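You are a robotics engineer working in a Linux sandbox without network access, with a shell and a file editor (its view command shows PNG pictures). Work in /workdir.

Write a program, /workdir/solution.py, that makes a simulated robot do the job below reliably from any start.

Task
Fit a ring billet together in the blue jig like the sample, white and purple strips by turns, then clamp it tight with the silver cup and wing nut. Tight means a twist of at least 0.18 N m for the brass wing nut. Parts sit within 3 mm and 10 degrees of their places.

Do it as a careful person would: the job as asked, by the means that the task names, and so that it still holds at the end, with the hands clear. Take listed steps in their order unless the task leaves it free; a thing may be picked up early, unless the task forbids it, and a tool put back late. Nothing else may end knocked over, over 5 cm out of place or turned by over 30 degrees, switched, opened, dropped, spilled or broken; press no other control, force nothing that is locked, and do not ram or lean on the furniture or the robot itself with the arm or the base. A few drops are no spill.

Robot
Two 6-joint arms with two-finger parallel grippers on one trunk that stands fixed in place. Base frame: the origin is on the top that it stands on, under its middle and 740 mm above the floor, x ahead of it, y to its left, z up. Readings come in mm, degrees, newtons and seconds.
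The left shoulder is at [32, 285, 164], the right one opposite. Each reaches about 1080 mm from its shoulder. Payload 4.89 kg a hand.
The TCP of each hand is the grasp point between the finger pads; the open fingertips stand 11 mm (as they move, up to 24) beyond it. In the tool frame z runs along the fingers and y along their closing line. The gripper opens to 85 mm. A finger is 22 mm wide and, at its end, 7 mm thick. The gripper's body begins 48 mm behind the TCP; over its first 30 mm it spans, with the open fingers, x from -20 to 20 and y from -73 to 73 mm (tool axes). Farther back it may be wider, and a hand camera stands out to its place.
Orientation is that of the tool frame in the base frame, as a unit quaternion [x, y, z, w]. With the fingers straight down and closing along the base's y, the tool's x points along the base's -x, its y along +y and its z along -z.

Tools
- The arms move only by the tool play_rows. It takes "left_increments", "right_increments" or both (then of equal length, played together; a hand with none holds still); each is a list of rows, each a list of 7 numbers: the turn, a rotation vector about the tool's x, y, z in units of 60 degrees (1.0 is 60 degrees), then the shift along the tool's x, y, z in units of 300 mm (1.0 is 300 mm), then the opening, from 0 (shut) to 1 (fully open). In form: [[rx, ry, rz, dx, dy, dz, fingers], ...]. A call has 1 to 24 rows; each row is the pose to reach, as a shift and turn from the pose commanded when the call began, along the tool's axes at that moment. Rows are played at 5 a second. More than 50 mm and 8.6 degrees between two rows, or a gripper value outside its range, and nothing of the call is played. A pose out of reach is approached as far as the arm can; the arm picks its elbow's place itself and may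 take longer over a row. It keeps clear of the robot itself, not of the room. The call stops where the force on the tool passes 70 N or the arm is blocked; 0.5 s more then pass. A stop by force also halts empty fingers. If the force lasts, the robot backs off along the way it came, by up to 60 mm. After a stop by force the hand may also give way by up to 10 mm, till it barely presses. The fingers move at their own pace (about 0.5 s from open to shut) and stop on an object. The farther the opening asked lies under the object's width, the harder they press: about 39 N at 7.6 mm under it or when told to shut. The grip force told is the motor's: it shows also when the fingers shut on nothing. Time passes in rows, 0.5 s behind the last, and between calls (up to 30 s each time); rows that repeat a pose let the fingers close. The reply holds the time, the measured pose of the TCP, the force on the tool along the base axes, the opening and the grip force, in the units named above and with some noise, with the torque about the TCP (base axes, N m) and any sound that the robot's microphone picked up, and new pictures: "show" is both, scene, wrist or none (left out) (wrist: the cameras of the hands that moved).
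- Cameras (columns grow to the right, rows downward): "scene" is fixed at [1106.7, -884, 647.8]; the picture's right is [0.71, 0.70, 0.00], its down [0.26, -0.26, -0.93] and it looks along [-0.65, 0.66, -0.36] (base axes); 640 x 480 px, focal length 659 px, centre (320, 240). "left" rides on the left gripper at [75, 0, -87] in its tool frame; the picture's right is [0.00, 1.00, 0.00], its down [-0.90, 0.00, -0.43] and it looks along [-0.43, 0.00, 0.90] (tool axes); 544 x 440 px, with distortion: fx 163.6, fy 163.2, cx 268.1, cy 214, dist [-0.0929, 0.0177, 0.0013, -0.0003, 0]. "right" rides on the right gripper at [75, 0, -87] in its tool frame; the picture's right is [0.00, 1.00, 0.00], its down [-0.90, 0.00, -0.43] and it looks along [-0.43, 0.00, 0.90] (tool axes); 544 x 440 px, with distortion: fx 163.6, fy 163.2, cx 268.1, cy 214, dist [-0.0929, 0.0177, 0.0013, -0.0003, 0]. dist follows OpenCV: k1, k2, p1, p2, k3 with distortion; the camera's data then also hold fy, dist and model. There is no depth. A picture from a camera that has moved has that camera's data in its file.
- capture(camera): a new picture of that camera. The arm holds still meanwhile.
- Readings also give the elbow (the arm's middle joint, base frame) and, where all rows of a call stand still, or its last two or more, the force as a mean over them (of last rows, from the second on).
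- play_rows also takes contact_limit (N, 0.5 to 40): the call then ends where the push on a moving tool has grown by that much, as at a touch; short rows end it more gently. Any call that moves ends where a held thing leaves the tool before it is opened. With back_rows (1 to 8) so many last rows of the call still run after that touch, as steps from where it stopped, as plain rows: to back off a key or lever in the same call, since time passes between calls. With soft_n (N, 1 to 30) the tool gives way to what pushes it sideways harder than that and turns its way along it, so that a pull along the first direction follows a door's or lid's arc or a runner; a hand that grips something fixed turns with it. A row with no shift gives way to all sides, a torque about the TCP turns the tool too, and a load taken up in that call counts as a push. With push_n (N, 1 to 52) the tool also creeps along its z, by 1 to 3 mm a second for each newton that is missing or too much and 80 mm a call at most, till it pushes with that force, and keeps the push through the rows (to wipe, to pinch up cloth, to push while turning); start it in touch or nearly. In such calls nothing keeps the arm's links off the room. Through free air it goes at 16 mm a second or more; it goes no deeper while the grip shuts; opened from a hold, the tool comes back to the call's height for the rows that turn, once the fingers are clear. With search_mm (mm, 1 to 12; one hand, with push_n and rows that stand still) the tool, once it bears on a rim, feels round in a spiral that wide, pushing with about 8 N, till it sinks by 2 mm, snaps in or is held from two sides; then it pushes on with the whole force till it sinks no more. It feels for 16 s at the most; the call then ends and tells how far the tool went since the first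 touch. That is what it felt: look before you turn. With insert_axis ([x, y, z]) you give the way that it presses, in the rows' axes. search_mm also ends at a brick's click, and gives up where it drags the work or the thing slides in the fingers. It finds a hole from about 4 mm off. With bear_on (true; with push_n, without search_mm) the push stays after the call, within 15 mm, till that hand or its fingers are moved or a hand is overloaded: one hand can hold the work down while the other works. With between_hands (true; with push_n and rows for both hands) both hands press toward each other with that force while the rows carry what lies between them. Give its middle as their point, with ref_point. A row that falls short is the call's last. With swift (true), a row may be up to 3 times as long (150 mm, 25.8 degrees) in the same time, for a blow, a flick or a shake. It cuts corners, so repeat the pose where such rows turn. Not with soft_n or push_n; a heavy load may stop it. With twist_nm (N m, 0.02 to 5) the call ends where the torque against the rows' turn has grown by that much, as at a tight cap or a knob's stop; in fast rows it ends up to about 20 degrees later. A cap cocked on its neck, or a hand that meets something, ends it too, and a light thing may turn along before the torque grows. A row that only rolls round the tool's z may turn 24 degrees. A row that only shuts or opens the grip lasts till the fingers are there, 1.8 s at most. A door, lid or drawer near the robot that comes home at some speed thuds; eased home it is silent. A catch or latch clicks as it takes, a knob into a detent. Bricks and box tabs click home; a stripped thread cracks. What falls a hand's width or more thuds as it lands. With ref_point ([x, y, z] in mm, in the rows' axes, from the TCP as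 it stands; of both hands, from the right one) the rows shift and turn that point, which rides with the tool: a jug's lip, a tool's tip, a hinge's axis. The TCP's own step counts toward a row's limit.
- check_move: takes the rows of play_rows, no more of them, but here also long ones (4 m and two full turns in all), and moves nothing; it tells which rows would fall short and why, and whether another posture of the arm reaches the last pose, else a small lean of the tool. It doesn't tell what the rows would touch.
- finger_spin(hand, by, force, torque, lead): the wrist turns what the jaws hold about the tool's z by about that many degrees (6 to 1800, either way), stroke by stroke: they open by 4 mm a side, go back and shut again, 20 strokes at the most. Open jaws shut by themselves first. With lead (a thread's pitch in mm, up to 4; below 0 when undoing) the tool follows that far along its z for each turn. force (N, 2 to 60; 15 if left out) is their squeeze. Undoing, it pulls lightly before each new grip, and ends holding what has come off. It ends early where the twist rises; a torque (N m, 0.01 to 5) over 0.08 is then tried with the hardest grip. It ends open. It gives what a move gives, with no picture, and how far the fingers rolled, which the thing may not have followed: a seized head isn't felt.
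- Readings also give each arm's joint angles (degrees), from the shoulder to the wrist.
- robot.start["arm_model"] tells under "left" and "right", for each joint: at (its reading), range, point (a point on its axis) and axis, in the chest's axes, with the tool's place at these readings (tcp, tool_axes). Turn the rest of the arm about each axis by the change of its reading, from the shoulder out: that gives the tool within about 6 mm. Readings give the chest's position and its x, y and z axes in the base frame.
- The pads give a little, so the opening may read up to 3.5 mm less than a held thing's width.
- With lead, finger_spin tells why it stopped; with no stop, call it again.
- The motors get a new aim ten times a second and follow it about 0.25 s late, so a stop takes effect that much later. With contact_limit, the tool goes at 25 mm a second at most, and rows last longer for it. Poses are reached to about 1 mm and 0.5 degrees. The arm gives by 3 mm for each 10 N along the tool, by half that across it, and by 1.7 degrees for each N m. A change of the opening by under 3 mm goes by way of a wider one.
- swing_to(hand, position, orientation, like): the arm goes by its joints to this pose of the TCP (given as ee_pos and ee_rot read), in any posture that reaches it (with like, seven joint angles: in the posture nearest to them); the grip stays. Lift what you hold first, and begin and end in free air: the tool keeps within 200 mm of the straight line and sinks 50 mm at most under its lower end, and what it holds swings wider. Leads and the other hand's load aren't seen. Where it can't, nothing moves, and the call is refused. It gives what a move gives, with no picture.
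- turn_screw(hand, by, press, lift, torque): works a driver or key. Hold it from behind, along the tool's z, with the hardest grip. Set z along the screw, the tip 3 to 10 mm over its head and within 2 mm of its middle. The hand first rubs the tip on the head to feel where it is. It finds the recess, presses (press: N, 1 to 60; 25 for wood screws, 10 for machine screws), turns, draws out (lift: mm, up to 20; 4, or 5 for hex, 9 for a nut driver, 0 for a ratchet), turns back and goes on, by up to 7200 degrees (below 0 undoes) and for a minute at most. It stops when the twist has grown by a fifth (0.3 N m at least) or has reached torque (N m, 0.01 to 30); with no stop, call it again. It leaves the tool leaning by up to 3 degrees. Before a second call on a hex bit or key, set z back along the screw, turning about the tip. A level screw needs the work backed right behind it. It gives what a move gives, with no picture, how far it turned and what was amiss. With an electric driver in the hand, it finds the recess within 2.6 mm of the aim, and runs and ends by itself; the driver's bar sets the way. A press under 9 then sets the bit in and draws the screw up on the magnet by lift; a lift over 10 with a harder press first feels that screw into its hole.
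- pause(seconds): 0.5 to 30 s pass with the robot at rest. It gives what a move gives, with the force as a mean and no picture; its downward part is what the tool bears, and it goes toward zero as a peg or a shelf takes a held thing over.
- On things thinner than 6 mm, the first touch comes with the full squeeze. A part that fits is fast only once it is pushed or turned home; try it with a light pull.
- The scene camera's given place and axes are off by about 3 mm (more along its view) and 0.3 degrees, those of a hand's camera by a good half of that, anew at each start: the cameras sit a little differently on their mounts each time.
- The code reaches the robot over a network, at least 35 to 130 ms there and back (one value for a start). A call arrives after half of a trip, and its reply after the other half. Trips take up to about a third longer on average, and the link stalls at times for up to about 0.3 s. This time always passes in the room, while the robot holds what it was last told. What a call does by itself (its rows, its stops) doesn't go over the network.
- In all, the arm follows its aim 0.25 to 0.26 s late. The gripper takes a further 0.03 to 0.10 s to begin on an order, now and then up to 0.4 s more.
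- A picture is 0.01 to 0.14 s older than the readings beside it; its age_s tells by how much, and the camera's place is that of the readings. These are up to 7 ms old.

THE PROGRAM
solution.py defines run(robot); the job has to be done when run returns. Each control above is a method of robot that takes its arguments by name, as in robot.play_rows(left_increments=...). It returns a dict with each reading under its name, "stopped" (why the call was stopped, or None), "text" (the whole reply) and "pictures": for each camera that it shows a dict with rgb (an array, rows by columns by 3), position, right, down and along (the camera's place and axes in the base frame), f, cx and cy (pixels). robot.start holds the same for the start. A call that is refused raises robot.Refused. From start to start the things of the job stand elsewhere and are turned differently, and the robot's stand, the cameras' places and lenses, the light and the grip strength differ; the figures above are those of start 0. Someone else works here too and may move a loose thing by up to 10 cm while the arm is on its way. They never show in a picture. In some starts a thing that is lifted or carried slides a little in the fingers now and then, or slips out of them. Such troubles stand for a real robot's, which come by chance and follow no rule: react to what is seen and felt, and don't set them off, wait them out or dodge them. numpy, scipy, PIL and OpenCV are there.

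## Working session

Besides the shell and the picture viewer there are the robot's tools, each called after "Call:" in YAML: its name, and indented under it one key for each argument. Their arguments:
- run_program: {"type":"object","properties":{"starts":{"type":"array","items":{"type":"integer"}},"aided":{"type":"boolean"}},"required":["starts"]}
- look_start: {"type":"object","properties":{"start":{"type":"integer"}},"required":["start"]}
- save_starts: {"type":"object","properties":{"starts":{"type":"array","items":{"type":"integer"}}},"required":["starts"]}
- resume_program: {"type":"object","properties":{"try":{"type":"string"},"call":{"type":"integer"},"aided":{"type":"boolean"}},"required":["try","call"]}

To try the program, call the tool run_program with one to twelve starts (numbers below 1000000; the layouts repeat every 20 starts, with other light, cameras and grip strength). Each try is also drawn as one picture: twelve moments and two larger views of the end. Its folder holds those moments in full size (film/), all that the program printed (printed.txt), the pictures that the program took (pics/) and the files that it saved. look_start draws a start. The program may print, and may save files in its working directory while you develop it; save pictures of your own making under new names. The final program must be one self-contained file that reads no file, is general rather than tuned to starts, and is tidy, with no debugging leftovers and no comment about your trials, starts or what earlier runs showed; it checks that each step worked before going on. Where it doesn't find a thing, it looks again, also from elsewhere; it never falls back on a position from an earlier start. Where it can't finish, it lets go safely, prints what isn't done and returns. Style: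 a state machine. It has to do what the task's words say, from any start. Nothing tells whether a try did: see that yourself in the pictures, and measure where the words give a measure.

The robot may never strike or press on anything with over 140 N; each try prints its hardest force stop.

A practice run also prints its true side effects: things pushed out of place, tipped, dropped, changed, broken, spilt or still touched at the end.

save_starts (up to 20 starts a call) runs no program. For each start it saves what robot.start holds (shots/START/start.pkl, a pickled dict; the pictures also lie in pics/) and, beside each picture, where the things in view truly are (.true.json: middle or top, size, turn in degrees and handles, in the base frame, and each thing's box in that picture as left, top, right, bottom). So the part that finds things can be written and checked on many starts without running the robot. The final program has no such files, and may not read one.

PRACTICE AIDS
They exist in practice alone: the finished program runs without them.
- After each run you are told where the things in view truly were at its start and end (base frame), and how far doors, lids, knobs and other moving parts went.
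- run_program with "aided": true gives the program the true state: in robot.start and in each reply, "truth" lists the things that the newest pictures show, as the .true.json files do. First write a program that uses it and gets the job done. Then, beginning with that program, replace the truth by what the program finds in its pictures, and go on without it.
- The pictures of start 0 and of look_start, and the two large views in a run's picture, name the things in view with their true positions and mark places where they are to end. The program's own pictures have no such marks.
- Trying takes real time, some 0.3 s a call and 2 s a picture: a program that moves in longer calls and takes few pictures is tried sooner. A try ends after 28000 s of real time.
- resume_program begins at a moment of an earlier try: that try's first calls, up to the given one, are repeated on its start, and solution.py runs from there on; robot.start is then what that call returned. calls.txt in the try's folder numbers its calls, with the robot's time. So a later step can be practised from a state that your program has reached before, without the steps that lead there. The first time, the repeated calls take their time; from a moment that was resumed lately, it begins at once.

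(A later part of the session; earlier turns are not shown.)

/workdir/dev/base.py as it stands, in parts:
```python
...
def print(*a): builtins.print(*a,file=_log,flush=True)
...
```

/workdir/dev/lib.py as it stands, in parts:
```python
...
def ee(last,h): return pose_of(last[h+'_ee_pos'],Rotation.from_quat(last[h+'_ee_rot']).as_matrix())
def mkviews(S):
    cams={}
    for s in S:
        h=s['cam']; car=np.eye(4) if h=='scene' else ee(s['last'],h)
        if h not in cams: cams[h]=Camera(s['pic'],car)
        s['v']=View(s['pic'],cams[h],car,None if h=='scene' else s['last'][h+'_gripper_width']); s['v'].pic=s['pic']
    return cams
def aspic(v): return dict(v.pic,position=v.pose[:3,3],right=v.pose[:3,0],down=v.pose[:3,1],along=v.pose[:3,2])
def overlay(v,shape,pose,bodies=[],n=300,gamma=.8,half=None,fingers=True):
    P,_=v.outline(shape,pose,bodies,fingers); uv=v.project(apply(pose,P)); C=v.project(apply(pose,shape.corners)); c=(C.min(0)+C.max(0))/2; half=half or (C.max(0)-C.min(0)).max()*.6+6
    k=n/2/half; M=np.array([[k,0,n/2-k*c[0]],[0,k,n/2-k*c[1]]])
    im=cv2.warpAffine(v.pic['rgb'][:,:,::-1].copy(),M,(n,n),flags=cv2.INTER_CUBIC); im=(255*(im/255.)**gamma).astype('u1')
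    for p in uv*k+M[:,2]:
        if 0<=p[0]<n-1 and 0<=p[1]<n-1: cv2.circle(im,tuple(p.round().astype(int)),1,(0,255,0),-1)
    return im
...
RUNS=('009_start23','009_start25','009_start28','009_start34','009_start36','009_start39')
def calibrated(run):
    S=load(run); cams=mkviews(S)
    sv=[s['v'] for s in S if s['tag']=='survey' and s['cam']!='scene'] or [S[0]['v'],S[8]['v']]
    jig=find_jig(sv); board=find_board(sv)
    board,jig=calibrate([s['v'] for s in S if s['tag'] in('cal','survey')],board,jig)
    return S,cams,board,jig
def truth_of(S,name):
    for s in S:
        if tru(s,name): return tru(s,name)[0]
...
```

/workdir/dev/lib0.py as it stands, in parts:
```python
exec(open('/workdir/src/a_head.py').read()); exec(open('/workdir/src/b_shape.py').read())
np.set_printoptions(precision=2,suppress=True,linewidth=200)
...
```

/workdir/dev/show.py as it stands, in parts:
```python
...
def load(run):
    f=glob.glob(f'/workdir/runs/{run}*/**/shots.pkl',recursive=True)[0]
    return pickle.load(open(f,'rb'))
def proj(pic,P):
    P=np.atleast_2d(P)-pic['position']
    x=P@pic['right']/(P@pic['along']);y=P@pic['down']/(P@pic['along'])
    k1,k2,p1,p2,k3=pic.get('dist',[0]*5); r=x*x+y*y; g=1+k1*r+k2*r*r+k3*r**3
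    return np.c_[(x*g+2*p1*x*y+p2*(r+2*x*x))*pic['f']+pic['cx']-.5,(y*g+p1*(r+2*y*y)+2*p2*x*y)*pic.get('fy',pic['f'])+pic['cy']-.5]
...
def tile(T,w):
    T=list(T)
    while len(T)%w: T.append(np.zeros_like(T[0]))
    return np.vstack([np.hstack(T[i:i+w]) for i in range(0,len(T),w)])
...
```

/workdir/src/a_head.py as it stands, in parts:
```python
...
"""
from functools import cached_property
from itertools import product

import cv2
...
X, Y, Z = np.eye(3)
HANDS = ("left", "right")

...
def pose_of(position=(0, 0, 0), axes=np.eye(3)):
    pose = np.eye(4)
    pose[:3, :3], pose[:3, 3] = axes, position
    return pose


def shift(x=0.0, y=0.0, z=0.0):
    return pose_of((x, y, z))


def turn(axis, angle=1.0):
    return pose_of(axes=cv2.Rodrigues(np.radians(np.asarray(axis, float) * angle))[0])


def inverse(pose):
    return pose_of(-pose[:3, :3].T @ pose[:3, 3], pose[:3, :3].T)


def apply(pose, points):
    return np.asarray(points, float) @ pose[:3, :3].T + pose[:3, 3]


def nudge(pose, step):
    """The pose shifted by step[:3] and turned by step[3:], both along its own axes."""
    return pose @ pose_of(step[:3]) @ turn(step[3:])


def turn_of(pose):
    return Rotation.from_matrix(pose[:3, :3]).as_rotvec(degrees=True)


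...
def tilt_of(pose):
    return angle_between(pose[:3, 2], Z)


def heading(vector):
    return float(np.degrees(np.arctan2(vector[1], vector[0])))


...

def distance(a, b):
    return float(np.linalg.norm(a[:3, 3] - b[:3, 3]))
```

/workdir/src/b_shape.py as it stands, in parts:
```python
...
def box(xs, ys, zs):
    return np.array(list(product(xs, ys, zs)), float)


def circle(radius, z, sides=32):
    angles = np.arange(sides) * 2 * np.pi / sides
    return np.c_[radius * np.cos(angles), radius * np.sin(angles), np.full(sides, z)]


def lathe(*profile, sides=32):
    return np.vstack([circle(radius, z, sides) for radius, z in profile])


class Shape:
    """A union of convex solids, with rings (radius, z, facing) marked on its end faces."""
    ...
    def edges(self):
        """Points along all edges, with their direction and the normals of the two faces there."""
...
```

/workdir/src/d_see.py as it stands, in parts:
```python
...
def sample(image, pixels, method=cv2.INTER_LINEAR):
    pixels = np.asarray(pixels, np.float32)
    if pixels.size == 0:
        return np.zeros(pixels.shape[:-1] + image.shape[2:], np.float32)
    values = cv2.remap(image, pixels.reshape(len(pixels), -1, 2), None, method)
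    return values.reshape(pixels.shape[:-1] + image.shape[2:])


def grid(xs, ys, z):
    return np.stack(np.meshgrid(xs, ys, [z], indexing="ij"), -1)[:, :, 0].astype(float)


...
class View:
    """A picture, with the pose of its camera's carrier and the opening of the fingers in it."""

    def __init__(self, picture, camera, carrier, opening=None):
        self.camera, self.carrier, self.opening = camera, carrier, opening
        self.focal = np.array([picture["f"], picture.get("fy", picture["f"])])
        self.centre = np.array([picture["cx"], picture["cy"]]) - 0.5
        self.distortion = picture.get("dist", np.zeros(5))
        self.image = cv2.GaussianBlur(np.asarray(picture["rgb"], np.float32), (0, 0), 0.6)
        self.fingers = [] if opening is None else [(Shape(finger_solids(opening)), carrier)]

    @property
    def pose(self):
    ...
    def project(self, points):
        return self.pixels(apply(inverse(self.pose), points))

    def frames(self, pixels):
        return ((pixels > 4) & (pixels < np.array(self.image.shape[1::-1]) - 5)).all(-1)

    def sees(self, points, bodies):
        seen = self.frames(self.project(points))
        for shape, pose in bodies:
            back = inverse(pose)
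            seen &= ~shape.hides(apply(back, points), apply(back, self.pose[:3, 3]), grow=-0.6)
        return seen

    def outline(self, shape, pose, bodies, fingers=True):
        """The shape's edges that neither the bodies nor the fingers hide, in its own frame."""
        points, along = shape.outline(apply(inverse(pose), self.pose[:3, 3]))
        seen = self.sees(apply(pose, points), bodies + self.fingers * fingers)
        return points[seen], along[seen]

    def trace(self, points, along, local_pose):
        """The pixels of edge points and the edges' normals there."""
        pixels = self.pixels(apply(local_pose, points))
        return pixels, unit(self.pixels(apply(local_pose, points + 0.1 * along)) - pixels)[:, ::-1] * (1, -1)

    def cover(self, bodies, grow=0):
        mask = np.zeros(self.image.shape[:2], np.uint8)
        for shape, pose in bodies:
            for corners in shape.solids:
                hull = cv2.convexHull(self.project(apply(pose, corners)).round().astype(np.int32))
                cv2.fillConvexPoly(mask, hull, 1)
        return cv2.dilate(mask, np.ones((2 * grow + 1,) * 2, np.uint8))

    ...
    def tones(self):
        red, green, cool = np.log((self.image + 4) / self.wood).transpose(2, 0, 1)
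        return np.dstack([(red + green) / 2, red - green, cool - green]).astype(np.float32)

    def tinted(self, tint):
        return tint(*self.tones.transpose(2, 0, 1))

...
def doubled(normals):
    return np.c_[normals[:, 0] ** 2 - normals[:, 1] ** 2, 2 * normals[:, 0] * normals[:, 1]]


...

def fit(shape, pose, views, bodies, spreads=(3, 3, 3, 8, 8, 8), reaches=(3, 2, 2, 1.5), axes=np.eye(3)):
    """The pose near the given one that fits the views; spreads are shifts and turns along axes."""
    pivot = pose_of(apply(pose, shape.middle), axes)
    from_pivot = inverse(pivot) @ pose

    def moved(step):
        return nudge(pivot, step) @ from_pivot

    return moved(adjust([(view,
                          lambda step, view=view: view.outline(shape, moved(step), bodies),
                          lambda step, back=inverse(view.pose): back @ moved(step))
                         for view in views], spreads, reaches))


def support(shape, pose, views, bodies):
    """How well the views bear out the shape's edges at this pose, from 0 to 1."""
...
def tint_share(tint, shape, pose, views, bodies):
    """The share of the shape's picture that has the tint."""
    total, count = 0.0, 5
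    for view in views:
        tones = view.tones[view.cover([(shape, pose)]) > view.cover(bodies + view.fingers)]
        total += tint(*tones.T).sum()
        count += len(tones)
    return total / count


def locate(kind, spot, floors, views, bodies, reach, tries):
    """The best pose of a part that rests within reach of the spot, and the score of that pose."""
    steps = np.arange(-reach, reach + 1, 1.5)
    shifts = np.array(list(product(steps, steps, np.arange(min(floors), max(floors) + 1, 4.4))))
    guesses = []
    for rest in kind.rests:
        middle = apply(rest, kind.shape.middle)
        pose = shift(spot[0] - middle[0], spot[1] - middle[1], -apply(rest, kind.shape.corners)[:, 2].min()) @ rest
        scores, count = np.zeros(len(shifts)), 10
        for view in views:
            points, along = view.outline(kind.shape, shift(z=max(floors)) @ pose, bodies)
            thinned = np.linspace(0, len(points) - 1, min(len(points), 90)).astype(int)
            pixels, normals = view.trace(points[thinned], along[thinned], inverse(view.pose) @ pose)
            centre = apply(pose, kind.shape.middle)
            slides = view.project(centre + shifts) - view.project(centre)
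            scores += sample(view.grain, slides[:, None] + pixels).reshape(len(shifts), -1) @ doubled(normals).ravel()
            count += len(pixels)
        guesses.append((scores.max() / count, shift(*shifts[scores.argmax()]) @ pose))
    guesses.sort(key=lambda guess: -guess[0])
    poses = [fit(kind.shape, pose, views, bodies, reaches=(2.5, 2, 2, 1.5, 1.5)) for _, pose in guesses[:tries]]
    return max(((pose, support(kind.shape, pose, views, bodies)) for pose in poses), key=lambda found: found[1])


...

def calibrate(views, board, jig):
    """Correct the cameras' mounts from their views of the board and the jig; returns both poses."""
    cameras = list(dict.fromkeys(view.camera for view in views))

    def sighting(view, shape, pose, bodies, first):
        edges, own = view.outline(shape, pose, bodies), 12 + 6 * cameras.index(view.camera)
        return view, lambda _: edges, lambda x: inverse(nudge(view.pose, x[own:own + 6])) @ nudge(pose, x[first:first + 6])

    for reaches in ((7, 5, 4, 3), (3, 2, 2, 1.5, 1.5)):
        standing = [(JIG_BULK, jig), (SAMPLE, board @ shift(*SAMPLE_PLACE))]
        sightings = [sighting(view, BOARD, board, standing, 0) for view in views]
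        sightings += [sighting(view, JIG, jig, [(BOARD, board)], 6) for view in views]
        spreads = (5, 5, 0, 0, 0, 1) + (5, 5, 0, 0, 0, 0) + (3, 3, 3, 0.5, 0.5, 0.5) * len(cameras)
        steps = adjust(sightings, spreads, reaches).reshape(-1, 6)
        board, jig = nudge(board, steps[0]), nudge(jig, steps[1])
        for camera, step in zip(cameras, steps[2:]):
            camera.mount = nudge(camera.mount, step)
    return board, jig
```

View /workdir/v/a.png

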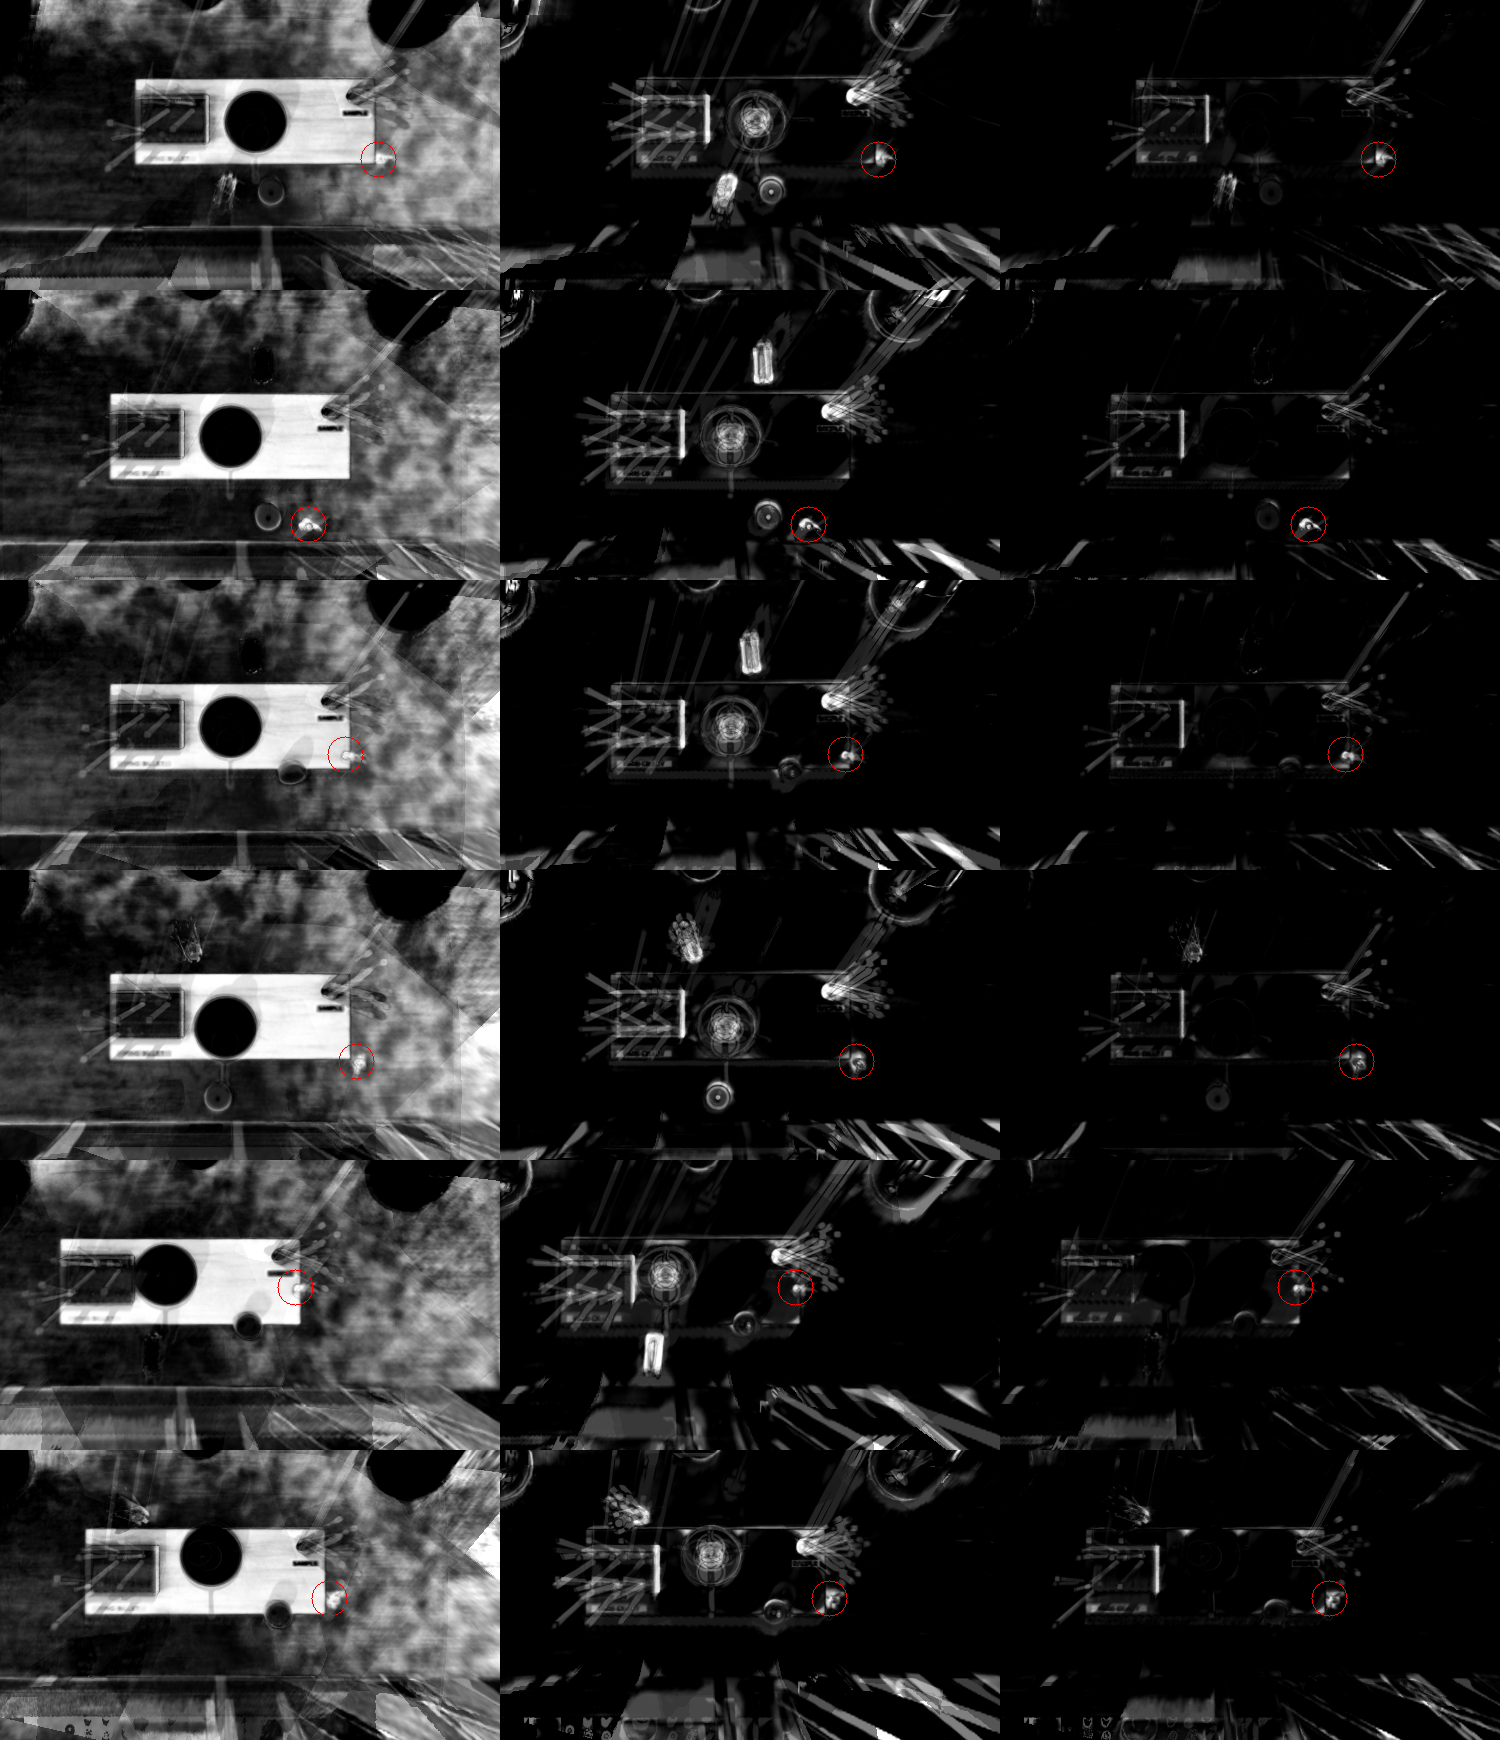

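```bash
cd /workdir && df -h . | tail -1 && free -g | head -2
cat > src/c_things.py <<'EOF'
# ---------------------------------------------------------------------------------------------
# The things of the job.  A part's origin is the middle of its foot, and its z is its axis.
# ---------------------------------------------------------------------------------------------

# In the board's frame:
BOARD_TOP, RACK_TOP = 9.0, 31.0
BOARD_SPAN, RACK_SPAN = ((-85, 85), (-240, 240)), ((-52, 42), (-228, -92))
BENCH_SPAN, WALL_X = ((-330, 212), (-560, 520)), -582
RACK_HOLES = list(product((22, -32), (-115, -160, -205)))
SAMPLE_PLACE = (-50, 200, BOARD_TOP)

# Above the jig's foot:
DISC_TOP, COLLAR_TOP, CORE_TOP, CUP_SEAT, NUT_SEAT, STUD_TOP = 16.0, 46.0, 76.0, 82.0, 97.0, 110.0

DISC_RADIUS, SLOT_RADIUS, CORE_LENGTH, STRIP_LENGTH, THREAD_PITCH = 58.0, 14.4, 60.0, 74.0, 1.25

WING = np.array([(r, y, z) for r, z in ((7, 3.8), (19.5, 9.2), (20.7, 18), (19, 20), (13, 20), (7, 11.5))
                 for y in (-1.7, 1.7)])
TOOTH = np.array([(x, side * y, z) for x, y in ((10.1, 0.9), (17.3, 5.0), (17.9, 1.7))
                  for side in (-1, 1) for z in (0.4, CORE_LENGTH - 0.4)])

BOARD = Shape([box(*BOARD_SPAN, (0, BOARD_TOP)), box(*RACK_SPAN, (BOARD_TOP, RACK_TOP))], spacing=5)
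SAMPLE = Shape([lathe((19, 0), (19, STRIP_LENGTH), sides=16)], spacing=5)
JIG = Shape([lathe((56.5, 0), (DISC_RADIUS, 1.5), (DISC_RADIUS, DISC_TOP - 1.5), (56.5, DISC_TOP), sides=64),
             lathe((24, DISC_TOP), (24, COLLAR_TOP), sides=40),
             lathe((5, DISC_TOP), (5, CORE_TOP), sides=16),
             lathe((3.9, CORE_TOP), (3.9, STUD_TOP - 0.8), (3.1, STUD_TOP), sides=16)], spacing=3)
DISC = Shape([lathe((DISC_RADIUS, 0), (DISC_RADIUS, DISC_TOP), sides=24)], spacing=5)
POST = Shape([lathe((radius, DISC_TOP), (radius, top), sides=16)
              for radius, top in ((24.2, COLLAR_TOP), (4.1, STUD_TOP))], spacing=5)
CORE = Shape([lathe((10.3, 0), (10.3, CORE_LENGTH), sides=36)]
             + [apply(turn(Z, angle), TOOTH) for angle in range(30, 360, 60)],
             rings=[(5.8, 0, -1), (5.8, CORE_LENGTH, 1)], spacing=2)
STRIP = Shape([box((-3.8, 3.8), (-3.8, 3.8), (0, STRIP_LENGTH))])
CUP = Shape([lathe((23.8, 0), (23.8, 14), (22.8, 15), sides=48)],
            rings=[(4.6, 15, 1), (22.8, 15, 1), (19.5, 0, -1)])
NUT = Shape([lathe((8, 0), (8, 12)), WING, WING * (-1, 1, 1)], rings=[(4.3, 0, -1), (4.3, 12, 1)])


def ramp(values, zero, one):
    return np.clip((values - zero) / (one - zero), 0, 1)


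# A tint tells from 0 to 1 how well a pixel suits a material.  It takes log ratios: the lightness, red
# to green and blue to green against the bench's wood, and the lightness against the surroundings.
def blue(light, red, cool, odd):
    return ramp(cool - red, 0.45, 0.62)


def plywood(light, red, cool, odd):
    return ramp(red, 0.02, -0.1) * ramp(cool, 0.3, 0.2) * ramp(light, -0.1, 0.15)


def black(light, red, cool, odd):
    return np.maximum(ramp(light, -0.6, -1.0), ramp(light, 0.1, -0.3) * ramp(cool - red, 0.2, 0.4)
                      * ramp(cool - red, 0.72, 0.62))


def silver(light, red, cool, odd):
    return ramp(cool, 0.14, 0.24) * ramp(red, -0.05, -0.15) * ramp(light, -1.0, -0.7) * ramp(cool - red, 0.72, 0.62)


def brass(light, red, cool, odd):
    glint = ramp(red, -0.03, -0.12) * ramp(cool - 0.2 * light, 0.22, 0.12)
    return np.maximum(ramp(cool, 0.0, -0.15), glint) * ramp(np.abs(odd), 0.08, 0.3)


def purple(light, red, cool, odd):
    return ramp(cool + red, 0.3, 0.55) * ramp(red, -0.1, 0.05)


def white(light, red, cool, odd):
    return ramp(red + 0.1 * light, 0.06, -0.02) * ramp(cool, 0.3, 0.2) * ramp(light, -1.2, -0.8) * ramp(np.abs(odd), 0.04, 0.15)


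def spun(lies, period, step):
    return [turn(Z, angle) @ lie for lie in lies for angle in range(0, period, step)]


def across(radius, z, step):
    """Pairs of opposite points round a part's axis."""
    return [apply(spin, [(0, -radius, z), (0, radius, z)]) for spin in spun(UPRIGHT, 180, step)]


@dataclass(eq=False)
class Kind:
    name: str
    shape: Shape
    tint: Callable
    rests: list         # the ways in which it can lie
    pinches: list       # pairs of points at which the pads can hold it to fit it
    spare_pinches: list  # further pairs, good only for moving it to a better place
    lays: list          # the ways in which it can be put down there, best first
    ends: list          # the turns end for end that leave it as it was
    entry: float        # its foot's height over the jig's foot where it meets the work
    seat: float         # that height once it is home
    fall: float         # how far it may be left to slide home by itself


def strip_kind(name, tint):
    return Kind(name, STRIP, tint,
                rests=(spun(UPRIGHT, 90, 15) + spun([turn(X, 90)], 180, 4)
                       + spun([turn(X, tilt) for tilt in (82, 73, 62, 48, 30, 15)], 360, 6)),
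                pinches=across(3.8, STRIP_LENGTH - 11, 90),
                spare_pinches=across(3.8, STRIP_LENGTH / 2, 90) + [np.array([0 * Z, STRIP_LENGTH * Z])],
                lays=[turn(axis, 90) for axis in (X, -X, Y, -Y)],
                ends=UPRIGHT + [shift(z=STRIP_LENGTH) @ turn(X, 180)], entry=CORE_TOP, seat=DISC_TOP, fall=30)


UPRIGHT = [np.eye(4)]
WHITE_STRIP, PURPLE_STRIP = strip_kind("white strip", white), strip_kind("purple strip", purple)
BLACK_CORE = Kind("core", CORE, black,
                  rests=spun(UPRIGHT, 60, 10) + spun([turn(Y, 90)], 180, 6) + spun([turn(Y, 76), turn(Y, 55)], 360, 12),
                  pinches=across(17.5, CORE_LENGTH - 14, 30), spare_pinches=[np.array([0 * Z, CORE_LENGTH * Z])],
                  lays=UPRIGHT + [turn(Y, 90) @ spin for spin in spun(UPRIGHT, 360, 60)],
                  ends=UPRIGHT + [shift(z=CORE_LENGTH) @ turn(X, 180)], entry=STUD_TOP, seat=DISC_TOP, fall=14)
SILVER_CUP = Kind("cup", CUP, silver,
                  rests=(UPRIGHT + [turn(X, 180)] + spun([turn(X, tilt) for tilt in (20, 40, 140, 160)], 360, 30)
                         + spun([turn(X, 90)], 360, 12)),
                  pinches=across(23.8, 11.5, 15), spare_pinches=across(23.8, 5, 30),
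                  lays=UPRIGHT + [turn(X, tilt) @ spin for tilt in (35, 58) for spin in spun(UPRIGHT, 360, 30)],
                  ends=UPRIGHT, entry=STUD_TOP, seat=CUP_SEAT, fall=4)
WING_NUT = Kind("wing nut", NUT, brass,
                rests=(spun(UPRIGHT, 180, 10) + spun([turn(axis, 17) for axis in (X, Y, X + Y, X - Y)], 360, 12)
                       + spun([turn(X, 128)] + [turn(X, 90) @ turn(Z, roll) for roll in (-18, 18)], 360, 10)),
                pinches=across(8, 10.5, 180), spare_pinches=[np.array([(-20.6, 0, 16.5), (20.6, 0, 16.5)])],
                lays=[turn(X, tilt) for tilt in (0, 12, -12, 24, -24, 80, -80)],
                ends=UPRIGHT, entry=STUD_TOP, seat=STUD_TOP - 5, fall=1)


@dataclass(eq=False)
class Part:
    kind: Kind
    pose: np.ndarray = None     # None while its place is unknown
    racked: bool = False
    fitted: bool = False
    setbacks: int = 0


def fingertip(opening):
    """How far the fingertips stand beyond the TCP; they swing on links 57 mm long."""
    return float(np.sqrt(57.15 ** 2 - (opening / 2 - 5.6) ** 2) - 32.75)


def finger_solids(opening, margin=0.0):
    """The pads, the fingers' backs, their linkages and the palm, in the tool frame."""
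    half, tip = opening / 2, fingertip(opening)
    pad = np.vstack([box((-x, x), (half, half + 7 + margin), [tip - back])
                     for x, back in ((7, 0), (9.8, 1.2), (11, 4), (11, 38))])
    back = box((-7.5, 7.5), (half + 6, half + 13 + margin), (tip - 38, tip - 7 + margin))
    linkage = np.vstack([box((-14, 14), (half, half + 18), [tip - 38]),
                         box((-19, 19), (half + 1, half + 32), [tip - 47]),
                         box((-20, 20), (5, 70), [-80]),
                         box((-15, 15), [66 + half / 5], [-55])]) + (0, margin, 2 * margin)
    return ([solid * (1, side, 1) for solid in (pad, back, linkage) for side in (-1, 1)]
            + [np.vstack([box((-20, 20), (-20, 20), [-48]), box((-20, 20), (-42, 42), (-78, -100))])])


@lru_cache(maxsize=None)
def finger_shape(opening):
    return Shape(finger_solids(opening))


@lru_cache(maxsize=None)
def hand_shape(*openings):
    """The room that the hand needs at these openings, with its camera and its wrist."""
    return Shape([solid for opening in openings for solid in finger_solids(opening, margin=1.2)]
                 + [box((0, 104), (-22, 22), (-129, -78)), box((-62, 0), (-28, 28), (-125, -79)),
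                    lathe((44, -92), (44, -290), sides=12)])


EOF
python3 - <<'EOF'
s=open('/workdir/src/a_head.py').read()
s=s.replace("from functools import cached_property\nfrom itertools import product\n","from dataclasses import dataclass\nfrom enum import Enum, auto\nfrom functools import cached_property, lru_cache\nfrom itertools import product\nfrom typing import Callable\n")
s=s.replace('''def distance(a, b):
    return float(np.linalg.norm(a[:3, 3] - b[:3, 3]))
''','''def distance(a, b):
    return float(np.linalg.norm(a[:3, 3] - b[:3, 3]))


def turn_between(a, b):
    return float(np.linalg.norm(turn_of(inverse(a) @ b)))


def about(pivot, angle):
    """The motion that turns things round the pivot's z."""
    return pivot @ turn(Z, angle) @ inverse(pivot)


def line(start, end, step, turn_step=8.0):
    """Evenly spaced poses on the straight way from start (left out) to end."""
    way = inverse(start) @ end
    count = int(np.ceil(max(distance(start, end) / step, turn_between(start, end) / turn_step, 1)))
    return [nudge(start, np.r_[way[:3, 3], turn_of(way)] * (i + 1) / count) for i in range(count)]
''')
open('/workdir/src/a_head.py','w').write(s)
s=open('/workdir/src/b_shape.py').read()
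s=s.rstrip('\n')+'''

    def bottom(self, pose):
        return float(apply(pose, self.corners)[:, 2].min())


def clearance(shape, pose, bodies, enough=10.0):
    """The gap between the shape and the bench or the nearest of the bodies, each a (shape, pose)."""
    corners = apply(pose, shape.corners)
    low, high = corners.min(0) - enough, corners.max(0) + enough
    gap = min(corners[:, 2].min(), enough)
    for body, place in bodies:
        points = apply(place, body.edges[0])
        if gap < -enough or (points.min(0) > high).any() or (points.max(0) < low).any():
            continue
        points = points[((points > low) & (points < high)).all(1)]
        gap = min(gap, body.gap(apply(inverse(place), corners)).min(),
                  shape.gap(apply(inverse(pose), points[::len(points) // 400 + 1])).min(initial=enough))
    return gap


def within(points, span, margin=0.0):
    lows, highs = np.transpose(span)
    return ((points[..., :2] > lows - margin) & (points[..., :2] < highs + margin)).all(-1)


'''
open('/workdir/src/b_shape.py','w').write(s)

s=open('/workdir/src/d_see.py').read()
s=s.replace('''    """A picture, with the pose of its camera's carrier and the opening of the fingers in it."""

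    def __init__(self, picture, camera, carrier, opening=None):
        self.camera, self.carrier, self.opening = camera, carrier, opening''','''    """A picture, with the pose of its camera's carrier and the hands that can show in it."""

    def __init__(self, picture, camera, carrier, hands):
        self.camera, self.carrier, self.hands = camera, carrier, hands''')
s=s.replace("        self.fingers = [] if opening is None else [(Shape(finger_solids(opening)), carrier)]\n","")
s=s.replace('''    def outline(self, shape, pose, bodies, fingers=True):
        """The shape's edges that neither the bodies nor the fingers hide, in its own frame."""''','''    def outline(self, shape, pose, bodies):
        """The shape's edges that neither the bodies nor the hands hide, in its own frame."""''')
s=s.replace("bodies + self.fingers * fingers","bodies + self.hands").replace("self.fingers","self.hands").replace("view.fingers","view.hands")
s=s.replace('''        return np.dstack([(red + green) / 2, red - green, cool - green]).astype(np.float32)
''','''        light = (red + green) / 2
        around = cv2.medianBlur(np.clip(light * 60 + 180, 0, 255).astype(np.uint8), 31) / 60 - 3
        return np.dstack([light, red - green, cool - green, light - around]).astype(np.float32)
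''')
i=s.index('def locate(')
cal=s[s.index('def calibrate('):].replace("standing = [(JIG_BULK, jig), (SAMPLE","standing = [(DISC, jig), (POST, jig), (SAMPLE")
s=s[:i]+'''def likeness(kind, pose, views, bodies):
    """How much the views look like such a part at this pose, by its edges and its colour."""
    share = tint_share(kind.tint, kind.shape, pose, views, bodies)
    return support(kind.shape, pose, views, bodies) * ramp(share, 0.1, 0.45)


def scan(shape, poses, shifts, views, bodies):
    """The poses, each moved by the shift that suits it best, the likeliest first."""
    guesses = []
    for pose in poses:
        scores, count = np.zeros(len(shifts)), 10
        centre = apply(pose, shape.middle)
        for view in views:
            points, along = view.outline(shape, pose, bodies)
            thinned = np.linspace(0, len(points) - 1, min(len(points), 100)).astype(int)
            pixels, normals = view.trace(points[thinned], along[thinned], inverse(view.pose) @ pose)
            slides = view.project(centre + shifts) - view.project(centre)
            scores += sample(view.grain, slides[:, None] + pixels).reshape(len(shifts), -1) @ doubled(normals).ravel()
            count += len(pixels)
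        guesses.append((scores.max() / count, shift(*shifts[scores.argmax()]) @ pose))
    return [pose for _, pose in sorted(guesses, key=lambda guess: -guess[0])]


def locate(kind, spot, floors, views, bodies, reach, tries):
    """The likeness and the pose of the part that best fits within reach of the spot."""
    steps = np.arange(-reach, reach + 1, 1.5)
    shifts = np.array(list(product(steps, steps, np.subtract(floors, max(floors)))))
    rests = [shift(*(spot - apply(rest, kind.shape.middle))[:2], max(floors) - kind.shape.bottom(rest)) @ rest
             for rest in kind.rests]
    found = []
    for guess in scan(kind.shape, rests, shifts, views, bodies)[:tries]:
        resting = fit(kind.shape, guess, views, bodies, SLIDING)
        leaning = fit(kind.shape, resting, views, bodies, TUMBLING)
        found += [(likeness(kind, resting, views, bodies), resting),
                  (likeness(kind, leaning, views, bodies) * 0.88, leaning)]
    return max(found, key=lambda entry: entry[0])


def plan_map(views, tint, points, bodies=()):
    """The mean of a tint at a grid of points, over the views in which nothing hides them."""
    total, count = 0.0, 0
    for view in views:
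        pixels = view.project(points)
        seen = view.frames(pixels) & (sample(view.cover([*bodies, *view.hands], 2), pixels) == 0)
        total, count = total + seen * sample(view.tinted(tint), pixels), count + seen
    return (total / np.maximum(count, min(len(views), 2))).astype(np.float32)


def find_jig(views):
    points = grid(np.arange(40, 620, 2), np.arange(-520, 520, 2), BOARD_TOP + DISC_TOP)
    radii = np.linalg.norm(grid(np.arange(-70, 71, 2), np.arange(-70, 71, 2), 0), axis=2)
    ring = 1.0 * ((radii > 30) & (radii < DISC_RADIUS)) - 1.0 * ((radii > 62) & (radii < 70))
    scores = cv2.filter2D(plan_map(views, blue, points), -1, ring / (ring > 0).sum())
    if scores.max() < 0.25:
        return None
    x, y, _ = points.reshape(-1, 3)[scores.argmax()]
    poses = [fit(JIG, shift(x, y, z), views, [], (5, 5, 0, 0, 0, 0), (6, 4, 3, 2)) for z in (BOARD_TOP,)]
    return max(poses, key=lambda pose: support(JIG, pose, views, []))


def find_board(views):
    points = grid(np.arange(0, 640, 4), np.arange(-560, 560, 4), BOARD_TOP)
    layout = plan_map(views, lambda *tones: plywood(*tones) + blue(*tones) - 0.5, points)
    around = grid(np.arange(-280, 281, 4), np.arange(-280, 281, 4), 0)
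    guesses = []
    for angle in range(0, 360, 3):
        local = apply(turn(Z, -angle), around)
        pattern = 2.0 * (within(local, BOARD_SPAN) & ~within(local, RACK_SPAN)) - within(local, BOARD_SPAN, 24)
        scores = cv2.filter2D(layout, -1, pattern / np.abs(pattern).sum(), borderType=cv2.BORDER_CONSTANT)
        guesses.append((scores.max(), angle, *points.reshape(-1, 3)[scores.argmax(), :2]))
    score, angle, x, y = max(guesses)
    if score < 0.15:
        return None
    return fit(BOARD, shift(x, y) @ turn(Z, angle), views, [], (8, 8, 0, 0, 0, 2), (6, 4, 3, 2))


'''+cal+'\n\n'
s=s.replace('''def fit(shape, pose, views, bodies, spreads=(3, 3, 3, 8, 8, 8), reaches=(3, 2, 2, 1.5), axes=np.eye(3)):''','''SLIDING, TUMBLING = (3, 3, 0, 0, 0, 10), (3, 3, 3, 10, 10, 10)


def fit(shape, pose, views, bodies, spreads, reaches=(3, 2, 2, 1.5), axes=np.eye(3)):''')
open('/workdir/src/d_see.py','w').write(s)

s=open('/workdir/dev/lib.py').read()
s=s.replace("None if h=='scene' else s['last'][h+'_gripper_width'])","[(hand_shape(round(s['last'][g+'_gripper_width'])),ee(s['last'],g)) for g in HANDS] if h=='scene' else [(finger_shape(round(s['last'][h+'_gripper_width'])),car)])")
s=s.replace(",fingers=True):","):").replace("bodies,fingers)","bodies)")
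open('/workdir/dev/lib.py','w').write(s)
EOF
cat > src/e_bench.py <<'EOF'
# ---------------------------------------------------------------------------------------------
# What is where
# ---------------------------------------------------------------------------------------------

class Bench:
    """The poses of the board, the jig and the parts, as last seen."""

    def __init__(self, shoulders):
        self.shoulders = shoulders
        self.board = self.jig = None
        self.core, self.cup, self.nut = Part(BLACK_CORE), Part(SILVER_CUP), Part(WING_NUT)
        self.strips = [Part(kind) for kind in (WHITE_STRIP, PURPLE_STRIP) * 3]
        self.parts = [self.core, *self.strips, self.cup, self.nut]

    def floors(self):
        return [(BOARD, self.board), (DISC, self.jig)]

    def standing(self, *without):
        return ([(SAMPLE, self.board @ shift(*SAMPLE_PLACE))]
                + [(part.kind.shape, part.pose) for part in self.parts if part.pose is not None and part not in without])

    def bodies(self, *without):
        return self.floors() + [(POST, self.jig)] + self.standing(*without)

    def floor_under(self, points):
        local = apply(inverse(self.board), points)
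        on_disc = np.linalg.norm(points[..., :2] - self.jig[:2, 3], axis=-1) < DISC_RADIUS
        return np.select([on_disc, within(local, RACK_SPAN), within(local, BOARD_SPAN)],
                         [round(self.jig[2, 3] + DISC_TOP), RACK_TOP, BOARD_TOP])

    def height(self, pose):
        return pose[2, 3] - self.jig[2, 3]

    def locate(self, part, spot, views, reach, tries):
        floors = np.unique(self.floor_under(spot + lathe((0, 0), (part.kind.shape.radius, 0))))
        return locate(part.kind, spot, floors, views, self.bodies(part), reach, tries)

    def search(self, part, views):
        """The poses at which the part may lie, the likeliest first."""
        shape = part.kind.shape
        points = apply(self.board, grid(*(np.arange(*span, 2.0) for span in BENCH_SPAN), 0))
        points[..., 2] = self.floor_under(points) + np.ptp(shape.corners, axis=0).min() * 0.6
        evidence = plan_map(views, part.kind.tint, points, [(POST, self.jig)] + self.standing(part))
        for post in [*self.shoulders, MAST]:
            evidence[np.linalg.norm(points[..., :2] - post[:2], axis=2) < 130] = 0
        evidence[points[..., 0] < 20] = 0
        evidence = ndimage.gaussian_filter(evidence, shape.radius / 7)
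        peaks = (evidence == ndimage.maximum_filter(evidence, 21)) & (evidence > max(0.03, 0.25 * evidence.max()))
        found = []
        for spot in points[peaks][np.argsort(-evidence[peaks])[:5]]:
            clear = [view for view in views if view.sees(spot[None] + 5 * Z, self.bodies(part) + view.hands)[0]]
            clear.sort(key=lambda view: np.linalg.norm(view.pose[:3, 3] - spot) / view.focal[0])
            if clear:
                found.append(self.locate(part, spot, clear[:3], 0.55 * shape.radius, tries=3))
        return [pose for score, pose in sorted(found, key=lambda entry: -entry[0]) if score > 0.08]

    def read_rack(self, views):
        """Note which holes of the rack hold a strip, and its colour."""
        for strip in self.strips:
            if strip.racked:
                strip.pose, strip.racked = None, False
        holes = [self.board @ shift(x, y, BOARD_TOP) for x, y in RACK_HOLES]
        for hole in holes:
            bodies = self.bodies(*self.strips) + [(STRIP, other) for other in holes if other is not hole]
            pose = fit(STRIP, hole, views, bodies, (0.5, 0.5, 0, 0, 0, 5))
            kind = PURPLE_STRIP if tint_share(purple, STRIP, pose, views, bodies) > 0.3 else WHITE_STRIP
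            missing = [strip for strip in self.strips if strip.kind is kind and strip.pose is None]
            if missing and likeness(kind, pose, views, bodies) > SURE:
                missing[0].pose, missing[0].racked = pose, True

    def move_jig(self, pose):
        motion, self.jig = pose @ inverse(self.jig), pose
        for part in self.parts:
            if part.fitted:
                part.pose = motion @ part.pose

    def follow_jig(self, views):
        """Bring the jig's pose up to date; False if it is no longer near there."""
        bodies = [(BOARD, self.board)] + self.standing()
        pose = fit(JIG, self.jig, views, bodies, (3, 3, 0, 0, 0, 0))
        if support(JIG, pose, views, bodies) < SURE:
            return False
        self.move_jig(pose)
        return True

    def follow_billet(self, views):
        """Bring the core's pose up to date: it turns freely on the rod, and its strips with it."""
        billet = [part for part in (self.core, *self.strips) if part.fitted]
        back, bodies = inverse(self.core.pose), self.bodies(*billet)
        shape = Shape([apply(back @ part.pose, solid) for part in billet for solid in part.kind.shape.solids],
                      CORE.rings, spacing=2)
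        centred = self.jig @ shift(z=DISC_TOP) @ turn(Z, heading((inverse(self.jig) @ self.core.pose)[:, 0]))
        guesses = scan(shape, [centred @ turn(Z, angle) for angle in range(-28, 29, 4)], np.zeros((1, 3)), views, bodies)
        motion = fit(shape, guesses[0], views, bodies, (0.3, 0.3, 0, 0, 0, 4), (2, 1.5, 1.5)) @ back
        for part in billet:
            part.pose = motion @ part.pose

    def slot_of(self, pose):
        return round(heading((inverse(self.core.pose) @ pose)[:, 3]) / 60) % 6

    def seats(self, part):
        """The poses in the jig that the part may take."""
        if part not in self.strips:
            return [self.jig @ shift(z=part.kind.seat) @ spin for spin in spun(UPRIGHT, 360, 15)]
        taken = {self.slot_of(strip.pose): strip.kind for strip in self.strips if strip.fitted}
        free = [slot for slot in range(6) if slot not in taken
                and all((kind is part.kind) == ((slot - other) % 2 == 0) for other, kind in taken.items())]
        return [self.core.pose @ turn(Z, 60 * slot) @ shift(SLOT_RADIUS) @ spin
                for slot in free for spin in spun(UPRIGHT, 360, 90)]

    def free_spots(self, part):
        """Flat places with room round them, where a part can be put down and taken anew."""
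        room = Shape([lathe((part.kind.shape.radius + 20, 2), (part.kind.shape.radius + 20, 100), sides=12)])
        spots = apply(self.board, [(-5, -137, 0), (15, 130, 0), (135, 0, 0), (135, -150, 0), (-140, 0, 0), (0, -310, 0)])
        spots[:, 2] = self.floor_under(spots)
        return [spot for spot in spots if clearance(room, pose_of(spot), self.bodies(part)) > 0]


EOF
sed -i 's/^HANDS = ("left", "right")/HANDS = ("left", "right")\nMAST = np.array([-70.0, 0.0, 0.0])      # the post between the arms\nSURE = 0.2                              # the likeness from which a thing counts as seen/' src/a_head.py
cd dev && cat > t10.py <<'EOF'
from lib import *
import lib
T=[]
ol=lib.locate
def lo(kind,spot,*a):
    r=ol(kind,spot,*a); LOG.append((spot[:2].round(),round(float(r[0]),2))); return r
lib.locate=lo
for run in RUNS:
    S,cams,board,jig=calibrated(run)
    B=Bench([np.array([60,420,164]),np.array([60,-420,164])]); B.board,B.jig=board,jig
    V=[s['v'] for s in S if s['tag'] in eval(sys.argv[1])]
    B.read_rack(V); print(run,[(p.kind.name[0],None if p.pose is None else round(float(likeness(p.kind,p.pose,V,B.bodies(p))),2)) for p in B.strips])
    for name,part in (('core',B.core),('cup',B.cup),('nut',B.nut)):
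        Sx=[s for s in S if s['tag']==name]; t=truth_of(S,name); LOG=[]; t0=time.time()
        c=B.search(part,V); print('  ',name,t['centre'],*[f'{a}{b}' for a,b in LOG],round(time.time()-t0,1))
        t=truth_of(Sx+S,name); W=[s['v'] for s in Sx[2:]]+[S[-1]['v']]; t0=time.time()
        sc,pose=B.locate(part,apply(c[0],part.kind.shape.middle),W,10,8); part.pose=pose
        print('       ',round(sc,2),apply(pose,part.kind.shape.middle)-t['centre'],round(tilt_of(pose),1),t['tilt'],round(heading(pose[:,0]),1),t['yaw'],round(time.time()-t0,1),round(tint_share(part.kind.tint,part.kind.shape,pose,W,B.bodies(part)),2))
        T+=[overlay(v,part.kind.shape,pose,B.bodies(part),n=170) for v in W]
cv2.imwrite('/workdir/v/b.png',tile(T,9))
EOF
sed -i '/^KINDS=/d' lib.py; python3 t10.py "('survey',)"
```

```text
/dev/vda        252G  1.8G   80G   3% /
               total        used        free      shared  buff/cache   available
Mem:               3           0           3           0           0           3
009_start23 [('w', 0.4), ('p', 0.54), ('w', 0.28), ('p', 0.52), ('w', 0.31), ('p', 0.5)]
   core [407.0, 54.0, 30.0] [408.  54.]0.41 [420. 136.]0.04 [ 64. -58.]0.32 [194. 382.]0.01 4.8
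        0.41 [0.01 0.28 0.  ] 0.0 0 11.7 -109.0 2.0 0.89
   cup [420.0, 141.0, 8.0] [416. 142.]0.53 [296. 150.]0.01 [240. 134.]0.0 [334. 112.]0.0 [266.  62.]0.02 4.3
        0.5 [-0.06 -0.33 -0.5 ] 0.0 0 2.5 126.0 1.3 0.75
   nut [357.0, 361.0, 12.0] [354. 360.]0.2 [ 354. -110.]0.0 [354.  96.]0.0 [210. 116.]0.15 [262.  44.]0.0 9.5
        0.14 [ -6.43 -20.38  -4.46] 128.0 16 -30.7 -80.0 2.3 0.34
009_start25 [('w', 0.45), ('p', 0.48), ('w', 0.26), ('p', 0.49), ('w', 0.41), ('p', 0.46)]
   core [193.0, 122.0, 18.0] [192. 122.]0.49 [ 74. -12.]0.26 [151. 316.]0.05 [ 62. -60.]0.16 [368. -18.]0.0 5.8
        0.5 [ 0.18  0.18 -0.52] 90.0 90 -150.0 3.0 2.0 0.94
   cup [490.0, 135.0, 8.0] [488. 137.]0.57 [382.  40.]0.0 [370. 100.]0.0 [316. 240.]0.0 4.2
        0.31 [ 0.15 -0.1  -0.5 ] 0.0 0 0.2 -40.0 1.3 0.3
   nut [510.0, 216.0, 10.0] [ 403. -158.]0.0 [506. 209.]0.38 [404. -68.]0.0 [402. -94.]0.0 [258.  74.]0.0 10.8
        0.46 [-0.01  0.04 -0.  ] 0.0 0 85.5 85.0 2.1 0.62
009_start28 [('w', 0.46), ('p', 0.48), ('w', 0.4), ('p', 0.48), ('w', 0.33), ('p', 0.48)]
   core [193.0, 99.0, 18.0] [192. 100.]0.49 [72.  2.]0.24 [418. 178.]0.01 [ 66. -51.]0.15 4.4
        0.46 [ 0.08  0.05 -0.52] 90.0 90 -16.3 6.0 1.9 0.92
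   cup [420.0, 177.0, 16.0] [422. 184.]0.43 [290.  88.]0.0 [64. -9.]0.33 [382.  38.]0.0 [362. 106.]0.0 4.2
        0.45 [-0.19  0.19  0.76] 20.8 22 95.3 -137.0 1.4 0.58
   nut [390.0, 291.0, 19.0] [402. -66.]0.0 [ 402. -156.]0.0 [260.  66.]0.0 [388. 298.]0.25 [400.  86.]0.0 11.1
        0.42 [-0.15  0.12  0.  ] 0.0 0 90.9 91.0 2.5 0.57
009_start34 [('w', 0.46), ('p', 0.46), ('w', 0.43), ('p', 0.45), ('w', 0.24), ('p', 0.4)]
   core [203.0, -15.0, 30.0] [202. -14.]0.45 [70. -4.]0.2 [142.   6.]0.07 3.6
        0.46 [-0.63 -0.05  0.  ] 0.0 0 4.2 -115.0 2.0 0.84
   cup [491.0, 35.0, 8.0] [492.  36.]0.58 [320.  88.]0.0 [316.  12.]0.0 [324. 266.]0.0 [322. 236.]0.0 5.0
        0.51 [-0.29  0.25 -0.5 ] 0.0 0 -0.3 89.0 1.7 0.51
   nut [426.0, 321.0, 8.0] [402.  -8.]0.0 [ 404. -160.]0.0 [416. 320.]0.32 [404. -64.]0.0 [408. 282.]0.0 11.3
        0.33 [ 0.32  0.39 -0.46] 128.0 128 161.6 -19.0 2.5 0.59
009_start36 [('w', 0.37), ('p', 0.38), ('w', 0.39), ('p', 0.39), ('w', 0.33), ('p', 0.49)]
   core [419.0, -93.0, 18.0] [418. -92.]0.32 [187. 362.]0.02 [74. -2.]0.05 [ 300. -114.]0.02 6.0
        0.28 [-0.58 -0.1   0.87] 91.0 90 77.0 -94.0 1.9 0.89
   cup [365.0, 88.0, 17.0] [358.  90.]0.56 [267. 142.]0.0 [324. -78.]0.0 [296. -24.]0.0 4.2
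        0.49 [ 0.2  -0.38 -0.5 ] 0.0 0 0.2 -113.0 1.3 0.87
   nut [295.0, 193.0, 19.0] [ 210. -108.]0.19 [ 354. -258.]0.0 [208. -34.]0.22 [295. 194.]0.17 [ 356. -162.]0.0 9.6
        0.0 [ -92.8  -247.66   14.01] 90.0 0 -95.2 112.0 2.3 0.02
009_start39 [('w', 0.45), ('p', 0.49), ('w', 0.33), ('p', 0.41), ('w', 0.42), ('p', 0.49)]
   core [169.0, -124.0, 30.0] [ 166. -124.]0.49 [74.  4.]0.21 [ 56. -98.]0.3 [364. 148.]0.03 [342.   2.]0.0 6.0
        0.42 [ 0.32 -0.17  0.  ] 0.0 0 17.1 -42.0 2.0 0.87
   cup [361.0, 149.0, 17.0] [356. 154.]0.57 [ 66. -14.]0.36 [290. 214.]0.0 [192.  24.]0.0 3.1
        0.52 [ 0.07  0.03 -0.5 ] 0.0 0 2.3 126.0 1.4 0.67
   nut [339.0, 270.0, 9.0] [ 356. -206.]0.0 [ 356. -114.]0.0 [358. 228.]0.0 [210. -36.]0.04 [344. 262.]0.32 11.2
        0.35 [ 0.48 -0.49 -0.99] 90.0 90 168.1 -14.0 2.7 0.62
```

```bash
cd /workdir/dev && cat > t9.py <<'EOF'
from lib import *
T=[]
for i in (0,4,16,18):
    s=pickle.load(open(f'/workdir/shots/{i}/start.pkl','rb')); p=s['pictures']['scene']
    im=cv2.resize(p['rgb'][:,:,::-1],None,fx=3,fy=3,interpolation=cv2.INTER_CUBIC)
    for x,c in ((60,(0,0,255)),(0,(0,255,0)),(-70,(255,255,0))):
        for z in (0,25,50,75,100,200,300): cv2.circle(im,tuple((proj(p,[x,0,z])[0]*3+1).astype(int)),3,c,-1)
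    u,v=(proj(p,[0,0,120])[0]*3).astype(int)
    T.append(im[v-350:v+350,u-190:u+190])
cv2.imwrite('/workdir/v/a.png',tile(T,4))
EOF
python3 t9.py
```

```text
(no output)
```

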